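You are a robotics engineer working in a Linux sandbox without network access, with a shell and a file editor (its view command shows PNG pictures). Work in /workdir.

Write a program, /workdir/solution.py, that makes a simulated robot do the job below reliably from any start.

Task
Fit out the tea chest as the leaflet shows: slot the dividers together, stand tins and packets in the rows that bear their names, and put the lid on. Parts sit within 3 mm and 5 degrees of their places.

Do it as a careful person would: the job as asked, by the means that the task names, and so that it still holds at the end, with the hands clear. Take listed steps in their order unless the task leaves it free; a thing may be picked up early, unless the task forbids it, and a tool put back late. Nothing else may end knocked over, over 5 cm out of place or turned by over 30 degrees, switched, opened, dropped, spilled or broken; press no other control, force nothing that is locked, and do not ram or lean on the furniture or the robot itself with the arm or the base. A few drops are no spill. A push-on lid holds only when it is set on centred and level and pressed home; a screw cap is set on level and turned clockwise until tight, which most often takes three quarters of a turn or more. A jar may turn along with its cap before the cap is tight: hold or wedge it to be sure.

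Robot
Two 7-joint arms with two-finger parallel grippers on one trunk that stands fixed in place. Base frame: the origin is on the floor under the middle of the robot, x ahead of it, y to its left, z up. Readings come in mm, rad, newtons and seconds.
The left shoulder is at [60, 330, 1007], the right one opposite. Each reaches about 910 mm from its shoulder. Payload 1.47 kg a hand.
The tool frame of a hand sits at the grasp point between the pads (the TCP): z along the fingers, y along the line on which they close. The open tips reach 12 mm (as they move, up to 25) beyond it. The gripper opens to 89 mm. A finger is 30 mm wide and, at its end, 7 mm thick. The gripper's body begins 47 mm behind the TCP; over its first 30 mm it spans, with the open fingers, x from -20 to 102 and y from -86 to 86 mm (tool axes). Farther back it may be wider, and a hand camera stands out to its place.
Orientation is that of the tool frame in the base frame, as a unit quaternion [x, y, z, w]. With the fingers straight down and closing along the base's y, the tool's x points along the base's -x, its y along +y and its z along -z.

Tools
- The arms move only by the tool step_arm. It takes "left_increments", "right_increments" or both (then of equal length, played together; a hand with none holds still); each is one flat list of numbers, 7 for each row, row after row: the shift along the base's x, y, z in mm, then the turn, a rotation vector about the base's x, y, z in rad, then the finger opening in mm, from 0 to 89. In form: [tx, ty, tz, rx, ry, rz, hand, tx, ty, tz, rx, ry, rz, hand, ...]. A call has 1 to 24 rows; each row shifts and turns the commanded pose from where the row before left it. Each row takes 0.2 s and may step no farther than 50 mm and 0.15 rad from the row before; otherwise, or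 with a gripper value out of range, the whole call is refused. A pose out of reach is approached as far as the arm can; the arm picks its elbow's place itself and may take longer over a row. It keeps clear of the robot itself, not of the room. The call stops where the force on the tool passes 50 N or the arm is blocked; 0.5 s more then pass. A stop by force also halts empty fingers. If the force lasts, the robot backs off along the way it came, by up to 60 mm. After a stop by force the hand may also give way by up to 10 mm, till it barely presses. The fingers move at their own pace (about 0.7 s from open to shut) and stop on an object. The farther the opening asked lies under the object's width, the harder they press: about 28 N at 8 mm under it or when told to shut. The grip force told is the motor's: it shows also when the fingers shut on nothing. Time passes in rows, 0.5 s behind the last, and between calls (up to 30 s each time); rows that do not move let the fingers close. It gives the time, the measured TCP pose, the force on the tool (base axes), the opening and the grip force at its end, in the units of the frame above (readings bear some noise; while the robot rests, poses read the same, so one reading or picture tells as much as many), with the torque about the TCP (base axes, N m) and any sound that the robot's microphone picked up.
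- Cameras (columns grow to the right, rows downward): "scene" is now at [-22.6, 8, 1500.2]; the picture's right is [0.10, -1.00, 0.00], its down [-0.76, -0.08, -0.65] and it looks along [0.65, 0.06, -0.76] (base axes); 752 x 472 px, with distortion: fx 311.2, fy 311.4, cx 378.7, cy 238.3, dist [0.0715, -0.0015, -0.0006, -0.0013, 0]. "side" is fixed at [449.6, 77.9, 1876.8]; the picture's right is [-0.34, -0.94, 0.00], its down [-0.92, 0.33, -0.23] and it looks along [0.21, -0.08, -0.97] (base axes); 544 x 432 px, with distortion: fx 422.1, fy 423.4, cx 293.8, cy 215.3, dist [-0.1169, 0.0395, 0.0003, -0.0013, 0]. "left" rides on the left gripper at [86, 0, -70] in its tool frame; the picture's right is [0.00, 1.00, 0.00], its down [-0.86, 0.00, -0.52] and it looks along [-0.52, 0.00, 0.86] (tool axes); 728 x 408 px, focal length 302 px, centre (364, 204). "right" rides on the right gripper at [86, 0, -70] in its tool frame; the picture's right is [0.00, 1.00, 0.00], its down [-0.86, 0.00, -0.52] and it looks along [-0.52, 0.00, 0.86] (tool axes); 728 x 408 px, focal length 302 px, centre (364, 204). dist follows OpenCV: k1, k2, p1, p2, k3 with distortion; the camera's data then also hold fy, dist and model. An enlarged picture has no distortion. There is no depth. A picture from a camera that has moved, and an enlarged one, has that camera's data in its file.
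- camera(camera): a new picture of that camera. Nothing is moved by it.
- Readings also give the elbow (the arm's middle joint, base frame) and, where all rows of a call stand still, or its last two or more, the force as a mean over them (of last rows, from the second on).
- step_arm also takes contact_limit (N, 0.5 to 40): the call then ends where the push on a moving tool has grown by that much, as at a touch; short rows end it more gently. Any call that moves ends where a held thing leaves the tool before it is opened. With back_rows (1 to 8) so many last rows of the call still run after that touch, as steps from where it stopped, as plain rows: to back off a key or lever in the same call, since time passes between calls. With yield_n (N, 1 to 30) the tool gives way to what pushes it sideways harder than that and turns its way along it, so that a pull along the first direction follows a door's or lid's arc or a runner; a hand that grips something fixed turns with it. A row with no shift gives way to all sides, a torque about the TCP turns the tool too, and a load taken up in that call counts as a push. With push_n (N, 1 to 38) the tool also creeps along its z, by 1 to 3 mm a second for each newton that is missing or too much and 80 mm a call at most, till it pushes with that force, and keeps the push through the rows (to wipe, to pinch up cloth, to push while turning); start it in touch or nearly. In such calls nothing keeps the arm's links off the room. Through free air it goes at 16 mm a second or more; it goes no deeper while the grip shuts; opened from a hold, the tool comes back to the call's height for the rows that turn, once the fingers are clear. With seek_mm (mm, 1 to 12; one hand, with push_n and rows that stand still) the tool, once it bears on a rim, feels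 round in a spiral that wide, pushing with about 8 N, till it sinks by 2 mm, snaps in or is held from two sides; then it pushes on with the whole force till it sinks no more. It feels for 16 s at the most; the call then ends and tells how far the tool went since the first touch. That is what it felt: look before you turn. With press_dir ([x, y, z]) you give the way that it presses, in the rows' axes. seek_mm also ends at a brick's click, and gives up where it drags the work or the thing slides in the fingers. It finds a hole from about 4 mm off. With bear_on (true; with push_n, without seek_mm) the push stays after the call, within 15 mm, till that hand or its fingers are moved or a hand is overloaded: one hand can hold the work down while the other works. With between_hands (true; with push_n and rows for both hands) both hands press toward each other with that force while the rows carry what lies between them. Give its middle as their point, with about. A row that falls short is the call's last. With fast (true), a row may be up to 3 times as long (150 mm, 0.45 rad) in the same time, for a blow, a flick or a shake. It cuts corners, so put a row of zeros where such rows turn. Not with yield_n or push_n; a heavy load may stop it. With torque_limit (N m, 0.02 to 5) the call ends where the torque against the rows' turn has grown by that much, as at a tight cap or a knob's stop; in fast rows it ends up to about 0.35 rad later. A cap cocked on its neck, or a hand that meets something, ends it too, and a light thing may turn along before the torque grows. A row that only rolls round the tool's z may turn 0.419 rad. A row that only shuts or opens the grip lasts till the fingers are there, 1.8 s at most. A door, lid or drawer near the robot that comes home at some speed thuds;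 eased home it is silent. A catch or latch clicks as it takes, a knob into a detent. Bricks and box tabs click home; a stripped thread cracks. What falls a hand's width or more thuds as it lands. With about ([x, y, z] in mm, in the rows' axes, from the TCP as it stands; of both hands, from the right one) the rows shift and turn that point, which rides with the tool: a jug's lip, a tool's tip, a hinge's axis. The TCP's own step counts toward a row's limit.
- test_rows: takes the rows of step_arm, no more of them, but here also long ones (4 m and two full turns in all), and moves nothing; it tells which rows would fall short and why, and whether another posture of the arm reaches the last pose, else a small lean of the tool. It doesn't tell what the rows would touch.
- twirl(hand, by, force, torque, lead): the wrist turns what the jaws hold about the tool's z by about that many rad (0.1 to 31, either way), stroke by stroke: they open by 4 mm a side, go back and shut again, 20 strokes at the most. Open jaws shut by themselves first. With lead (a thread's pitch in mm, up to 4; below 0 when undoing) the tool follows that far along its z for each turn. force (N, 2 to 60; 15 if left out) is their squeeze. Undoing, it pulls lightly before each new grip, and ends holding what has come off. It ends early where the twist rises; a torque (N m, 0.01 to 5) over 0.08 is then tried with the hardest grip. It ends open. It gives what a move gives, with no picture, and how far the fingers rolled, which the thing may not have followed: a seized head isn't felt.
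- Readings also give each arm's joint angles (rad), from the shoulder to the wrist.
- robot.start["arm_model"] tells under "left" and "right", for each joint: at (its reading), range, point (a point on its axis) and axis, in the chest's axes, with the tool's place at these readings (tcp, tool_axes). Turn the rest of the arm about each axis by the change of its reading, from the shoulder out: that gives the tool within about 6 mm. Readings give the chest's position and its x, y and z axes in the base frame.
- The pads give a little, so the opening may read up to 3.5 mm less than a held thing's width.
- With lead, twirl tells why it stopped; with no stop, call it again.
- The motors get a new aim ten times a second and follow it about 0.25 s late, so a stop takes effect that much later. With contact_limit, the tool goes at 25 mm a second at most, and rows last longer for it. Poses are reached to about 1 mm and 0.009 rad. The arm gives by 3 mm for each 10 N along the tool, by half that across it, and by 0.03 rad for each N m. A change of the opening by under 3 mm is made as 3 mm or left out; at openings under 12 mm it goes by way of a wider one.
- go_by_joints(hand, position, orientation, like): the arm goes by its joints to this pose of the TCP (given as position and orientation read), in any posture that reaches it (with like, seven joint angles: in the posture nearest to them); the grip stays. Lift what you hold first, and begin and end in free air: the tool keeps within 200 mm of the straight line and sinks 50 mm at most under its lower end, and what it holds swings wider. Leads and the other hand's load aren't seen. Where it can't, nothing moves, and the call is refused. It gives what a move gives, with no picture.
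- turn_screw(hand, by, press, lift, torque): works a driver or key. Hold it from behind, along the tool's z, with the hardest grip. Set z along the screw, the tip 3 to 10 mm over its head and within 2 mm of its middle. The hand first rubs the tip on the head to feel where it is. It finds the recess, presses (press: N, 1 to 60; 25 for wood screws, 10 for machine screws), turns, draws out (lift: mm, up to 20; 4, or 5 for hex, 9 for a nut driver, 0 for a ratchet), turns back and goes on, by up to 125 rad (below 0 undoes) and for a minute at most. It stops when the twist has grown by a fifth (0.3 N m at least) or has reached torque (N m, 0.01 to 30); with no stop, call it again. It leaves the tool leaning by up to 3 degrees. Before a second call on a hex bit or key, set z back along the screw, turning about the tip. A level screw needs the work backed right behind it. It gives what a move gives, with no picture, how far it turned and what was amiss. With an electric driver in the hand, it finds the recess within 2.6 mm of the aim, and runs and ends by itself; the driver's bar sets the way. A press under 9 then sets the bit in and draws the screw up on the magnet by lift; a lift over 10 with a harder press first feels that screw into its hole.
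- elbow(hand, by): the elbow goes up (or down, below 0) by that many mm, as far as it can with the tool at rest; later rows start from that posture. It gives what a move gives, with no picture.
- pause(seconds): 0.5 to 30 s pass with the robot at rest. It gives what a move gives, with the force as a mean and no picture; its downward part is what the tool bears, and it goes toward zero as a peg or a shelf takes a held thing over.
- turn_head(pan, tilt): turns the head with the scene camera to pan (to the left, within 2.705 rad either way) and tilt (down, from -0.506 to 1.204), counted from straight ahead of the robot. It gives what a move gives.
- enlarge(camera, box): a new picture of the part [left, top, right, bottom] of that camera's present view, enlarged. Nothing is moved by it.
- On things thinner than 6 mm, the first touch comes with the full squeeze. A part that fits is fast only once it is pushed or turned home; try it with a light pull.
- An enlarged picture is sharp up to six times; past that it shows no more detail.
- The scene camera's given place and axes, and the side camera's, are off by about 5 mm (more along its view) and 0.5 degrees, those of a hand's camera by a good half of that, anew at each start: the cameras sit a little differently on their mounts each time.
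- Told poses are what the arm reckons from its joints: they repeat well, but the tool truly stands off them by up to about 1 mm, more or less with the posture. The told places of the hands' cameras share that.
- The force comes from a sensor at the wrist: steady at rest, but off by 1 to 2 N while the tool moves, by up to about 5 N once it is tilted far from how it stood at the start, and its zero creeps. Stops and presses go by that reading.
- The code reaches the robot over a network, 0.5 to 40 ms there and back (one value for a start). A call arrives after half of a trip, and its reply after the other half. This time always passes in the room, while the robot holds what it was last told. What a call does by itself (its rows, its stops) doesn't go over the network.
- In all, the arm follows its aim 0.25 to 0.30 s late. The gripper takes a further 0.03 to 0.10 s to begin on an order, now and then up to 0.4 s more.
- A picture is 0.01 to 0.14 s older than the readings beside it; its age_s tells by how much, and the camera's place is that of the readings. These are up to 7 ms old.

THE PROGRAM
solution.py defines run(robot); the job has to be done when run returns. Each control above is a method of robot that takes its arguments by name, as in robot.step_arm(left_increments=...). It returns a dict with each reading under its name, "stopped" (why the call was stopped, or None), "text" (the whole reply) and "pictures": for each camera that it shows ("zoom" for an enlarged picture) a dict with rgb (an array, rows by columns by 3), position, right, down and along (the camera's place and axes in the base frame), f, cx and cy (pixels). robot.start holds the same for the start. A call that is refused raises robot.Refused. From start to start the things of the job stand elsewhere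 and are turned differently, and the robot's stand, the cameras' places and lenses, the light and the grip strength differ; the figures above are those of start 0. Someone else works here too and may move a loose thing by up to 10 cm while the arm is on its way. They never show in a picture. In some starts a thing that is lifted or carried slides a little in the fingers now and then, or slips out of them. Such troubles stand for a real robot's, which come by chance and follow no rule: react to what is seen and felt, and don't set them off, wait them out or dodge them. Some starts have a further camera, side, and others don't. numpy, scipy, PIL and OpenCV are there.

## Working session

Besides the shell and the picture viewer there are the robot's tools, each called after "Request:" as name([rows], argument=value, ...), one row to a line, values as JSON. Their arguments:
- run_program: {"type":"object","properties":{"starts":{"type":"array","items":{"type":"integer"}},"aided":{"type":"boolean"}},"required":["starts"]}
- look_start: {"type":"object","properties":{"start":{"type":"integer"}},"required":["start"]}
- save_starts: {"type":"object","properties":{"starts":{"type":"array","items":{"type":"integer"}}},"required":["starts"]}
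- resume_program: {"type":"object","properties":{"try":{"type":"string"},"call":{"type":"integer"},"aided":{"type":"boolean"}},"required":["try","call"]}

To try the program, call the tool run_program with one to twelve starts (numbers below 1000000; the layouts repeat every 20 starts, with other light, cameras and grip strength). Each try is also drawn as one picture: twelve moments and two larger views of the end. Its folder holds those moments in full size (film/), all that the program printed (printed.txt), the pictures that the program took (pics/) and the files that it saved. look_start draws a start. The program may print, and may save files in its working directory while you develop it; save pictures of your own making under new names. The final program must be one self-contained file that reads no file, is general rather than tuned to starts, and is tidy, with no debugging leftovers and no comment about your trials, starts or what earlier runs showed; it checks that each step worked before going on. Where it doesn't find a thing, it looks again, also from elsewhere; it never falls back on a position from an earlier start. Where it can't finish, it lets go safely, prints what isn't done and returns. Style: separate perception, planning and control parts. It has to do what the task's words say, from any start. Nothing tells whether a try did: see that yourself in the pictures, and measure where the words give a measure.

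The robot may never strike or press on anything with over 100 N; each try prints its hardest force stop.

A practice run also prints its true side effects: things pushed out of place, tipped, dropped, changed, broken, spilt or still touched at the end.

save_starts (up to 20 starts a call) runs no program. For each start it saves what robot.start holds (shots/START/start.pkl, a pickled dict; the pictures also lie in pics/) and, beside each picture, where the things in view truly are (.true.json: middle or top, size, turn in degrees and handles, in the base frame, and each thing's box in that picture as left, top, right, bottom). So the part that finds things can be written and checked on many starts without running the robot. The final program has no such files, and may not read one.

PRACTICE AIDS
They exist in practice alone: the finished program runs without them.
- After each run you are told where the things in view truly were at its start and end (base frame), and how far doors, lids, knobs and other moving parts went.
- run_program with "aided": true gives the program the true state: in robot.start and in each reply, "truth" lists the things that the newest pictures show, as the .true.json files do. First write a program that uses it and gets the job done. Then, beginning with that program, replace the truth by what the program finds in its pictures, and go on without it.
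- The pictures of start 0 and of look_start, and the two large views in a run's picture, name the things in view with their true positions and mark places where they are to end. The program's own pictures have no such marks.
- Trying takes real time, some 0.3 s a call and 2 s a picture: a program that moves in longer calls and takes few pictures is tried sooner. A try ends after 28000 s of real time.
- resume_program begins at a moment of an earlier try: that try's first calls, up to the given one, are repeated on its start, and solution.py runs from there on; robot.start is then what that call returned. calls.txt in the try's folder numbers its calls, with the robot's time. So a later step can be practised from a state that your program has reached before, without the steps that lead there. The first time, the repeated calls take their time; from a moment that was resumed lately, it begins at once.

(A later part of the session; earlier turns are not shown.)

Request:
run_program(starts=[1,2,3,4], aided=true)

```text
start 1: the program ran to its end; ended at 333 s after 222 calls; force stops 0; side effects: pressed on wally- with the arm or base; picture: runs/005_start1/film.png
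truly, at the start (base frame, mm): milk tin middle [769.0, -160.0, 752.0], turned -90.0 degrees; milk tin middle [684.0, -312.0, 752.0], turned -90.0 degrees; milk tin middle [599.0, -160.0, 752.0], turned -90.0 degrees; cocoa tin middle [769.0, -236.0, 754.0], turned -90.0 degrees; cocoa tin middle [684.0, -388.0, 754.0], turned -90.0 degrees; cocoa tin middle [599.0, -236.0, 754.0], turned -90.0 degrees; tea packet middle [769.0, -312.0, 753.0], turned -90.0 degrees; tea packet middle [684.0, -160.0, 753.0], turned -90.0 degrees; tea packet middle [599.0, -312.0, 753.0], turned -90.0 degrees; sugar packet middle [769.0, -388.0, 753.0], turned -90.0 degrees; sugar packet middle [684.0, -236.0, 753.0], turned -90.0 degrees; sugar packet middle [599.0, -388.0, 753.0], turned -90.0 degrees; long divider middle [819.0, 40.0, 742.0], turned -90.0 degrees; long divider middle [859.0, 40.0, 742.0], turned -90.0 degrees; short divider middle [558.0, 345.0, 742.0], turned -90.0 degrees; short divider middle [594.0, 345.0, 742.0], turned -90.0 degrees
truly, at the end (base frame, mm): milk tin middle [735.0, 140.0, 760.0], turned -90.0 degrees; milk tin middle [668.0, 140.0, 766.0], turned -90.0 degrees; milk tin middle [603.0, 138.0, 760.0], turned -90.0 degrees; cocoa tin middle [735.0, 74.0, 762.0], turned -89.0 degrees; cocoa tin middle [668.0, 72.0, 768.0], turned -90.0 degrees; cocoa tin middle [604.0, 73.0, 762.0], turned -90.0 degrees; tea packet middle [736.0, 13.0, 764.0], turned -85.0 degrees; tea packet middle [666.0, 1.0, 764.0], turned -83.0 degrees; tea packet middle [603.0, 7.0, 761.0], turned -90.0 degrees; sugar packet middle [735.0, -63.0, 767.0], turned -90.0 degrees; sugar packet middle [669.0, -59.0, 761.0], turned -91.0 degrees; sugar packet middle [603.0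, -60.0, 761.0], turned -90.0 degrees; long divider middle [690.0, 40.0, 739.0], turned -75.0 degrees; long divider middle [637.0, 36.0, 763.0], turned -91.0 degrees; short divider middle [556.0, 345.0, 742.0], turned -90.0 degrees; short divider middle [592.0, 345.0, 742.0], turned -90.0 degrees
-2.5, -0.3] op 53.3 q567 [0.333, 0.913, 0.267] ['hardest press of base, trunk or arm so far: 62 N', 'stops so far: 11'] | 16 ['tea packet#7 [665.   2. 764.] -83.0 9 inhand [ 62. -62.  27.]', 'sugar packet#9 [738. -62. 766.] -90.0 10 inhand [135.   1.  25.]', 'long divider#13 [634.  37. 764.] -91.0 14 inhand [ 31. -97.  26.]']
 r 315.0 [602.7 -59.1 842.4] F [-0.2, -0.3, -0.4] op 53.3 q567 [0.293, 1.007, 0.29] ['hardest press of base, trunk or arm so far: 62 N', 'stops so far: 11'] | 16 ['tea packet#7 [665.   2. 764.] -83.0 8 inhand [ 63. -62.  77.]', 'long divider#13 [637.  36. 763.] -91.0 7 inhand [ 35. -96.  78.]']
 r 317.5 [ 479.6 -449.4  960.4] F [-0.6, -1.1, 0.3] op 53.3 q567 [-0.246, 0.874, -0.101] ['hardest press of base, trunk or arm so far: 62 N', 'stops so far: 11'] | 16 ['tea packet#7 [666.   1. 764.] -83.0 8 inhand [ 151. -449.  228.]']
LID l 319.1 [754.2 345.6 871.3] F [0.0, -0.2, 0.5] op 49.9 q567 [-1.45, 1.464, 0.45] ['hardest press of base, trunk or arm so far: 62 N', 'stops so far: 11'] | 16 []
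 l 321.1 [774.4 345.  803.1] F [-1.0, 0.4, 4.2] op 50.5 q567 [-1.51, 1.363, 0.422] ['hardest press of base, trunk or arm so far: 62 N', 'stops so far: 11'] | 16 []
shut l 322.7 [774.6 348.3 805.6] F [-0.8, 3.7, 7.9] op 27.6 q567 [-1.51, 1.363, 0.428] ['hardest press of base, trunk or arm so far: 62 N', 'stops so far: 11'] | 16 []
up l 325.2 [774.5 344.5 875.4] F [0.1, -0.1, -4.0] op 27.6 q567 [-1.433, 1.468, 0.394] ['hardest press of base, trunk or arm so far: 62 N', 'stops so far: 11'] | 16 []
carry l 328.6 [674.6  32.5 875.9] F [0.0, 0.0, -3.9] op 27.6 q567 [-1.468, 1.501, 0.972] ['hardest press of base, trunk or arm so far: 62 N', 'stops so far: 11'] | 16 []
down l 331.2 [674.2  31.8 838.8] F [-0.9, -0.1, -2.4] op 27.6 q567 [-1.497, 1.445, 0.988] ['hardest press of base, trunk or arm so far: 62 N', 'stops so far: 11', 'stopped in row 10 (left hand): the force on the tool changed by as much as was asked; the commanded pose now l'] | 16 ['tea packet#7 [666.   1. 764.] -83.0 9 inhand [-20.  31.  72.]']
 l 332.1 [674.3  31.8 838.9] F [0.1, 0.0, 0.3] op 49.6 q567 [-1.497, 1.445, 0.988] ['hardest press of base, trunk or arm so far: 62 N', 'stops so far: 11'] | 16 ['tea packet#7 [666.   1. 764.] -83.0 8 inhand [-20.  31.  72.]', 'sugar packet#9 [735. -63. 767.] -90.0 2 inhand [52. 91. 83.]']
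 l 333.1 [673.8  32.5 898.3] F [0.0, 0.1, -0.1] op 49.6 q567 [-1.429, 1.525, 0.955] ['hardest press of base, trunk or arm so far: 62 N', 'stops so far: 11'] | 16 []

start 2: the program ran to its end; ended at 315 s after 221 calls; force stops 0; side effects: none; picture: runs/005_start2/film.png
truly, at the start (base frame, mm): milk tin middle [769.0, -160.0, 752.0], turned -90.0 degrees; milk tin middle [684.0, -312.0, 752.0], turned -90.0 degrees; milk tin middle [599.0, -160.0, 752.0], turned -90.0 degrees; cocoa tin middle [769.0, -236.0, 754.0], turned -90.0 degrees; cocoa tin middle [684.0, -388.0, 754.0], turned -90.0 degrees; cocoa tin middle [599.0, -236.0, 754.0], turned -90.0 degrees; tea packet middle [769.0, -312.0, 753.0], turned -90.0 degrees; tea packet middle [684.0, -160.0, 753.0], turned -90.0 degrees; tea packet middle [599.0, -312.0, 753.0], turned -90.0 degrees; sugar packet middle [769.0, -388.0, 753.0], turned -90.0 degrees; sugar packet middle [684.0, -236.0, 753.0], turned -90.0 degrees; sugar packet middle [599.0, -388.0, 753.0], turned -90.0 degrees; long divider middle [819.0, 40.0, 742.0], turned -90.0 degrees; long divider middle [859.0, 40.0, 742.0], turned -90.0 degrees; short divider middle [558.0, 345.0, 742.0], turned -90.0 degrees; short divider middle [594.0, 345.0, 742.0], turned -90.0 degrees
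truly, at the end (base frame, mm): milk tin middle [736.0, 138.0, 760.0], turned -88.0 degrees; milk tin middle [686.0, -321.0, 752.0], turned -95.0 degrees; milk tin middle [604.0, 139.0, 760.0], turned -90.0 degrees; cocoa tin middle [736.0, 78.0, 762.0], turned -90.0 degrees; cocoa tin middle [671.0, 73.0, 766.0], turned -99.0 degrees; cocoa tin middle [604.0, 72.0, 762.0], turned -90.0 degrees; tea packet middle [736.0, 6.0, 761.0], turned -90.0 degrees; tea packet middle [670.0, 7.0, 761.0], turned -90.0 degrees; tea packet middle [599.0, 12.0, 765.0], turned -85.0 degrees; sugar packet middle [735.0, -60.0, 761.0], turned -90.0 degrees; sugar packet middle [676.0, -128.0, 753.0], turned -90.0 degrees; sugar packet middle [604.0, -60.0, 767.0], turned -90.0 degrees; long divider middle [633.0, 39.0, 739.0], turned -108.0 degrees; long divider middle [636.0, 40.0, 757.0], turned -88.0 degrees; short divider middle [665.0, 107.0, 763.0], turned 2.0 degrees; short divider middle [668.0, 43.0, 763.0], turned 5.0 degrees
8 [599.  11. 765.] -89.0 10 inhand [ -4. -71.  33.]', 'sugar packet#11 [604. -59. 767.] -90.0 0 inhand [ 1. -1. 31.]', 'short divider#15 [669.  43. 763.] 4.0 9 inhand [  66. -103.   35.]']
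down r 294.2 [603.2 -59.7 798.2] F [0.1, -0.2, 1.1] op 44.0 q567 [0.276, 0.887, 0.291] ['stopped in row 2 (right hand): the force on the tool changed by as much as was asked; the commanded pose now l'] | 16 ['tea packet#8 [599.  12. 765.] -89.0 10 inhand [ -4. -72.  33.]']
open r 295.1 [603.1 -59.7 798. ] F [0.1, 0.0, 0.1] op 53.2 q567 [0.276, 0.887, 0.291] [] | 16 ['tea packet#8 [599.  12. 765.] -88.0 10 inhand [ -4. -72.  33.]']
 r 296.1 [602.6 -59.7 847.9] F [0.0, 0.0, -0.8] op 53.2 q567 [0.241, 0.988, 0.314] [] | 16 []
 r 298.6 [ 479.2 -449.5  959.9] F [0.1, -0.3, 0.2] op 53.2 q567 [-0.199, 0.867, -0.129] [] | 16 []
LID l 300.7 [744.9 351.7 873.8] F [-0.6, 0.2, -0.8] op 50.0 q567 [0.588, 1.012, -0.333] [] | 16 []
 l 302.7 [765.8 352.6 804.2] F [-1.0, 0.2, -0.4] op 50.0 q567 [0.66, 0.944, -0.349] [] | 16 []
shut l 303.8 [766.1 351.5 805.6] F [1.3, -0.8, 1.4] op 26.4 q567 [0.661, 0.941, -0.349] [] | 16 []
up l 306.4 [764.9 352.2 879.1] F [-0.3, 0.4, -5.0] op 26.4 q567 [0.593, 1.072, -0.309] [] | 16 ['tea packet#8 [599.  12. 766.] -87.0 10 inhand [-183.  340.   82.]']
carry l 309.7 [665.4  40.  879. ] F [-0.2, 0.2, -5.2] op 26.4 q567 [0.501, 0.99, 0.199] [] | 16 []
down l 312.4 [666.8  40.2 836.1] F [1.8, 0.1, -3.3] op 26.4 q567 [0.525, 0.904, 0.187] ['stopped in row 11 (left hand): the force on the tool changed by as much as was asked; the commanded pose now l'] | 16 ['milk tin#0 [736. 138. 760.] -88.0 0 inhand [ 55. -97.  87.]', 'milk tin#2 [604. 139. 760.] -90.0 0 inhand [-75. -99.  64.]', 'cocoa tin#3 [736.  78. 762.] -90.0 0 inhand [ 55. -37.  85.]', 'cocoa tin#4 [671.  73. 766.] -99.0 11 inhand [ -8. -33.  70.]', 'tea packet#8 [599.  12. 765.] -85.0 10 inhand [-79.  28.  58.]', 'sugar packet#9 [735. -60. 761.] -90.0 0 inhand [ 54. 101.  85.]', 'sugar packet#11 [604.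 -60. 767.] -90.0 0 inhand [-74. 100.  57.]', 'long divider#12 [633.  39. 739.] -108.0 90 inhand [-50.   2.  90.]', 'long divider#13 [636.  40. 757.] -88.0 3 inhand [-44.   1.  73.]', 'short divider#14 [665. 107. 763.] 2.0 9 inhand [-14. -67.  72.]', 'short divider#15 [668.  43. 763.] 5.0 9 inhand [-11.  -3.  72.]']
 l 313.6 [665.8  39.4 836.4] F [-0.4, 0.2, -0.3] op 50.4 q567 [0.524, 0.904, 0.188] [] | 16 []
 l 314.6 [665.2  39.8 896.3] F [-0.8, 0.3, -0.3] op 50.4 q567 [0.468, 1.025, 0.216] [] | 16 []

start 3: the program ran to its end; ended at 330 s after 221 calls; force stops 0; side effects: none; picture: runs/005_start3/film.png
truly, at the start (base frame, mm): milk tin middle [769.0, -160.0, 752.0], turned -90.0 degrees; milk tin middle [684.0, -312.0, 752.0], turned -90.0 degrees; milk tin middle [599.0, -160.0, 752.0], turned -90.0 degrees; cocoa tin middle [769.0, -236.0, 754.0], turned -90.0 degrees; cocoa tin middle [684.0, -388.0, 754.0], turned -90.0 degrees; cocoa tin middle [599.0, -236.0, 754.0], turned -90.0 degrees; tea packet middle [769.0, -312.0, 753.0], turned -90.0 degrees; tea packet middle [684.0, -160.0, 753.0], turned -90.0 degrees; tea packet middle [599.0, -312.0, 753.0], turned -90.0 degrees; sugar packet middle [769.0, -388.0, 753.0], turned -90.0 degrees; sugar packet middle [684.0, -236.0, 753.0], turned -90.0 degrees; sugar packet middle [599.0, -388.0, 753.0], turned -90.0 degrees; long divider middle [819.0, 40.0, 742.0], turned -90.0 degrees; long divider middle [859.0, 40.0, 742.0], turned -90.0 degrees; short divider middle [558.0, 345.0, 742.0], turned -90.0 degrees; short divider middle [594.0, 345.0, 742.0], turned -90.0 degrees
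truly, at the end (base frame, mm): milk tin middle [736.0, 140.0, 760.0], turned -89.0 degrees; milk tin middle [663.0, 146.0, 763.0], turned -112.0 degrees; milk tin middle [609.0, 149.0, 790.0], turned -84.0 degrees; cocoa tin middle [738.0, 51.0, 764.0], turned -115.0 degrees; cocoa tin middle [688.0, 58.0, 761.0], turned 74.0 degrees; cocoa tin middle [646.0, 67.0, 781.0], turned -85.0 degrees; tea packet middle [816.0, -11.0, 750.0], turned 103.0 degrees; tea packet middle [677.0, -9.0, 778.0], turned -90.0 degrees; tea packet middle [609.0, 8.0, 788.0], turned -90.0 degrees; sugar packet middle [735.0, -60.0, 761.0], turned -90.0 degrees; sugar packet middle [670.0, -59.0, 761.0], turned -90.0 degrees; sugar packet middle [596.0, -63.0, 770.0], turned -85.0 degrees; long divider middle [645.0, 44.0, 739.0], turned -117.0 degrees; long divider middle [611.0, 49.0, 754.0], turned -83.0 degrees; short divider middle [647.0, 109.0, 759.0], turned -5.0 degrees; short divider middle [663.0, 12.0, 752.0], turned 4.0 degrees
 24.]', 'cocoa tin#4 [687.  59. 761.] 96.0 93 inhand [-91. 294.  31.]', 'tea packet#6 [816. -11. 750.] 114.0 90 inhand [ 34. 364.  66.]', 'sugar packet#9 [735. -60. 761.] -90.0 0 inhand [-43. 413.  40.]', 'long divider#12 [645.  44. 739.] -117.0 90 inhand [-136.  309.   44.]', 'short divider#14 [654. 105. 759.] -3.0 94 inhand [-124.  248.   26.]']
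up l 321.0 [766.9 351.8 850.3] F [-0.4, 0.6, 0.4] op 0.0 q567 [0.621, 1.014, -0.328] ['stopped in row 5 (left hand): the held thing left the tool; the commanded pose is now the measured one'] | 16 ['cocoa tin#5 [647.  68. 784.] -69.0 22 inhand [-129.  284.   44.]', 'tea packet#6 [816. -11. 750.] 103.0 90 inhand [ 31. 363. 107.]', 'sugar packet#10 [669. -59. 761.] -90.0 0 inhand [-111.  411.   71.]']
carry l 324.4 [665.4  40.9 879.2] F [0.1, 0.4, -0.2] op 0.0 q567 [0.503, 0.984, 0.194] [] | 16 []
down l 327.6 [667.   40.6 827.2] F [-0.2, 0.5, -0.3] op 0.0 q567 [0.532, 0.883, 0.18] ['stopped in row 13 (left hand): the force on the tool changed by as much as was asked; the commanded pose now l'] | 16 ['milk tin#2 [608. 148. 790.] -84.0 8 inhand [ -65. -107.   26.]', 'cocoa tin#3 [738.  51. 764.] -115.0 78 inhand [ 59. -11.  75.]', 'cocoa tin#4 [688.  58. 761.] 77.0 93 inhand [  9. -17.  69.]', 'cocoa tin#5 [647.  67. 781.] -77.0 38 inhand [-28. -26.  42.]', 'sugar packet#11 [596. -63. 770.] -85.0 10 inhand [-80. 104.  44.]', 'long divider#13 [611.  49. 754.] -83.0 96 inhand [-68.  -8.  62.]', 'short divider#14 [647. 109. 759.] -5.0 93 inhand [-32. -68.  64.]']
 l 328.8 [665.7  40.2 829. ] F [0.2, -1.5, 2.0] op 51.1 q567 [0.531, 0.883, 0.182] [] | 16 ['milk tin#0 [736. 140. 760.] -89.0 0 inhand [  57. -100.   80.]', 'milk tin#1 [663. 146. 763.] -112.0 10 inhand [ -14. -106.   64.]', 'milk tin#2 [609. 149. 790.] -84.0 8 inhand [ -63. -109.   28.]', 'cocoa tin#4 [688.  58. 761.] 76.0 93 inhand [ 10. -18.  71.]', 'cocoa tin#5 [645.  71. 784.] -82.0 33 inhand [-28. -31.  41.]', 'tea packet#7 [677.  -9. 778.] -90.0 28 inhand [ 2. 49. 52.]', 'sugar packet#10 [670. -59. 761.] -90.0 0 inhand [-7. 99. 68.]', 'short divider#14 [647. 110. 759.] -5.0 94 inhand [-31. -70.  66.]']
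 l 329.8 [666.   41.6 888. ] F [0.6, 0.3, 0.0] op 50.4 q567 [0.471, 0.995, 0.209] [] | 16 ['milk tin#1 [663. 146. 763.] -112.0 9 inhand [ -25. -104.  123.]', 'cocoa tin#4 [688.  58. 761.] 74.0 93 inhand [ -1. -16. 129.]', 'cocoa tin#5 [646.  67. 781.] -85.0 38 inhand [-39. -25. 102.]', 'short divider#14 [647. 109. 759.] -5.0 92 inhand [-41. -67. 124.]']

start 4: the program ran to its end; ended at 316 s after 221 calls; force stops 1, the hardest at 52 N; side effects: none; picture: runs/005_start4/film.png
truly, at the start (base frame, mm): milk tin middle [769.0, -160.0, 752.0], turned -90.0 degrees; milk tin middle [684.0, -312.0, 752.0], turned -90.0 degrees; milk tin middle [599.0, -160.0, 752.0], turned -90.0 degrees; cocoa tin middle [769.0, -236.0, 754.0], turned -90.0 degrees; cocoa tin middle [684.0, -388.0, 754.0], turned -90.0 degrees; cocoa tin middle [599.0, -236.0, 754.0], turned -90.0 degrees; tea packet middle [769.0, -312.0, 753.0], turned -90.0 degrees; tea packet middle [684.0, -160.0, 753.0], turned -90.0 degrees; tea packet middle [599.0, -312.0, 753.0], turned -90.0 degrees; sugar packet middle [769.0, -388.0, 753.0], turned -90.0 degrees; sugar packet middle [684.0, -236.0, 753.0], turned -90.0 degrees; sugar packet middle [599.0, -388.0, 753.0], turned -90.0 degrees; long divider middle [819.0, 40.0, 742.0], turned -90.0 degrees; long divider middle [859.0, 40.0, 742.0], turned -90.0 degrees; short divider middle [558.0, 345.0, 742.0], turned -90.0 degrees; short divider middle [594.0, 345.0, 742.0], turned -90.0 degrees
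truly, at the end (base frame, mm): milk tin middle [731.0, 121.0, 765.0], turned -144.0 degrees; milk tin middle [649.0, 129.0, 759.0], turned -97.0 degrees; milk tin middle [587.0, 84.0, 779.0], turned 146.0 degrees; cocoa tin middle [736.0, 30.0, 759.0], turned -175.0 degrees; cocoa tin middle [690.0, 29.0, 759.0], turned 5.0 degrees; cocoa tin middle [527.0, -231.0, 748.0], turned 42.0 degrees; tea packet middle [733.0, -66.0, 761.0], turned 88.0 degrees; tea packet middle [687.0, -20.0, 778.0], turned -85.0 degrees; tea packet middle [630.0, -143.0, 756.0], turned 81.0 degrees; sugar packet middle [714.0, -154.0, 750.0], turned -63.0 degrees; sugar packet middle [685.0, -64.0, 761.0], turned -85.0 degrees; sugar packet middle [597.0, -388.0, 753.0], turned -90.0 degrees; long divider middle [651.0, 40.0, 739.0], turned -116.0 degrees; long divider middle [622.0, 42.0, 753.0], turned -79.0 degrees; short divider middle [658.0, 65.0, 758.0], turned 15.0 degrees; short divider middle [667.0, -28.0, 753.0], turned 13.0 degrees
nhand [-73. 133.  42.]', 'tea packet#6 [733. -66. 761.] 88.0 180 inhand [ 42. 104. 136.]', 'tea packet#7 [686. -20. 775.] -85.0 6 inhand [ -1.  58. 113.]', 'tea packet#8 [621. -99. 788.] 56.0 106 inhand [-63. 138.  90.]', 'sugar packet#9 [ 714. -154.  750.] -56.0 90 inhand [ 22. 192. 144.]', 'sugar packet#10 [685. -64. 761.] -85.0 0 inhand [ -5. 102. 127.]', 'long divider#12 [651.  40. 739.] -115.0 90 inhand [-42.  -2. 142.]', 'long divider#13 [623.  42. 753.] -79.0 91 inhand [-67.  -4. 123.]', 'short divider#14 [659.  65. 756.] 15.0 90 inhand [-31. -27. 126.]', 'short divider#15 [667. -28. 749.] 13.0 91 inhand [-25.  66. 136.]']
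down l 313.2 [666.   38.5 885.8] F [0.4, 0.0, -3.8] op 26.7 q567 [0.463, 0.986, 0.211] ['stops so far: 1, the hardest at 52 N', 'stopped in row 3 (left hand): the force on the tool changed by as much as was asked; the commanded pose now li'] | 16 ['milk tin#0 [728. 121. 765.] -142.0 15 inhand [ 39. -84. 129.]', 'milk tin#1 [649. 129. 759.] -97.0 90 inhand [-39. -91. 121.]', 'cocoa tin#3 [737.  30. 759.] -175.0 90 inhand [ 48.   7. 137.]', 'cocoa tin#4 [690.  29. 759.] 5.0 90 inhand [  1.   9. 129.]', 'cocoa tin#5 [ 589. -128.  803.] -19.0 129 inhand [-89. 167.  69.]', 'tea packet#8 [ 633. -109.  780.] 90.0 127 inhand [-50. 147.  99.]', 'sugar packet#9 [ 714. -154.  750.] -71.0 90 inhand [ 24. 191. 143.]', 'long divider#12 [652.  40. 739.] -116.0 90 inhand [-40.  -2. 142.]', 'long divider#13 [623.  42. 753.] -79.0 92 inhand [-66.  -4. 123.]']
 l 315.0 [665.2  38.8 885. ] F [0.1, -0.2, 0.0] op 50.0 q567 [0.459, 0.991, 0.222] ['stops so far: 1, the hardest at 52 N'] | 16 ['milk tin#0 [731. 121. 765.] -144.0 14 inhand [ 44. -82. 130.]', 'milk tin#2 [587.  84. 779.] 146.0 40 inhand [-95. -45.  91.]', 'cocoa tin#3 [736.  30. 759.] -175.0 90 inhand [ 48.   9. 136.]', 'cocoa tin#5 [ 527. -231.  748.] 42.0 77 inhand [-160.  270.  111.]', 'tea packet#7 [687. -20. 778.] -85.0 8 inhand [  3.  59. 109.]', 'tea packet#8 [ 630. -143.  756.] 81.0 172 inhand [-57. 182. 121.]', 'sugar packet#9 [ 714. -154.  750.] -63.0 90 inhand [ 25. 193. 141.]', 'long divider#12 [651.  40. 739.] -116.0 90 inhand [-39.  -1. 141.]', 'long divider#13 [622.  42. 753.] -79.0 83 inhand [-65.  -3. 123.]', 'short divider#14 [658.  65. 758.] 15.0 90 inhand [-29. -26. 124.]', 'short divider#15 [667. -28. 753.] 13.0 91 inhand [-21.  67. 130.]']
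 l 315.9 [664.7  39.9 944.7] F [0.0, -0.2, 0.0] op 50.0 q567 [0.408, 1.121, 0.25] ['stops so far: 1, the hardest at 52 N'] | 16 []
```

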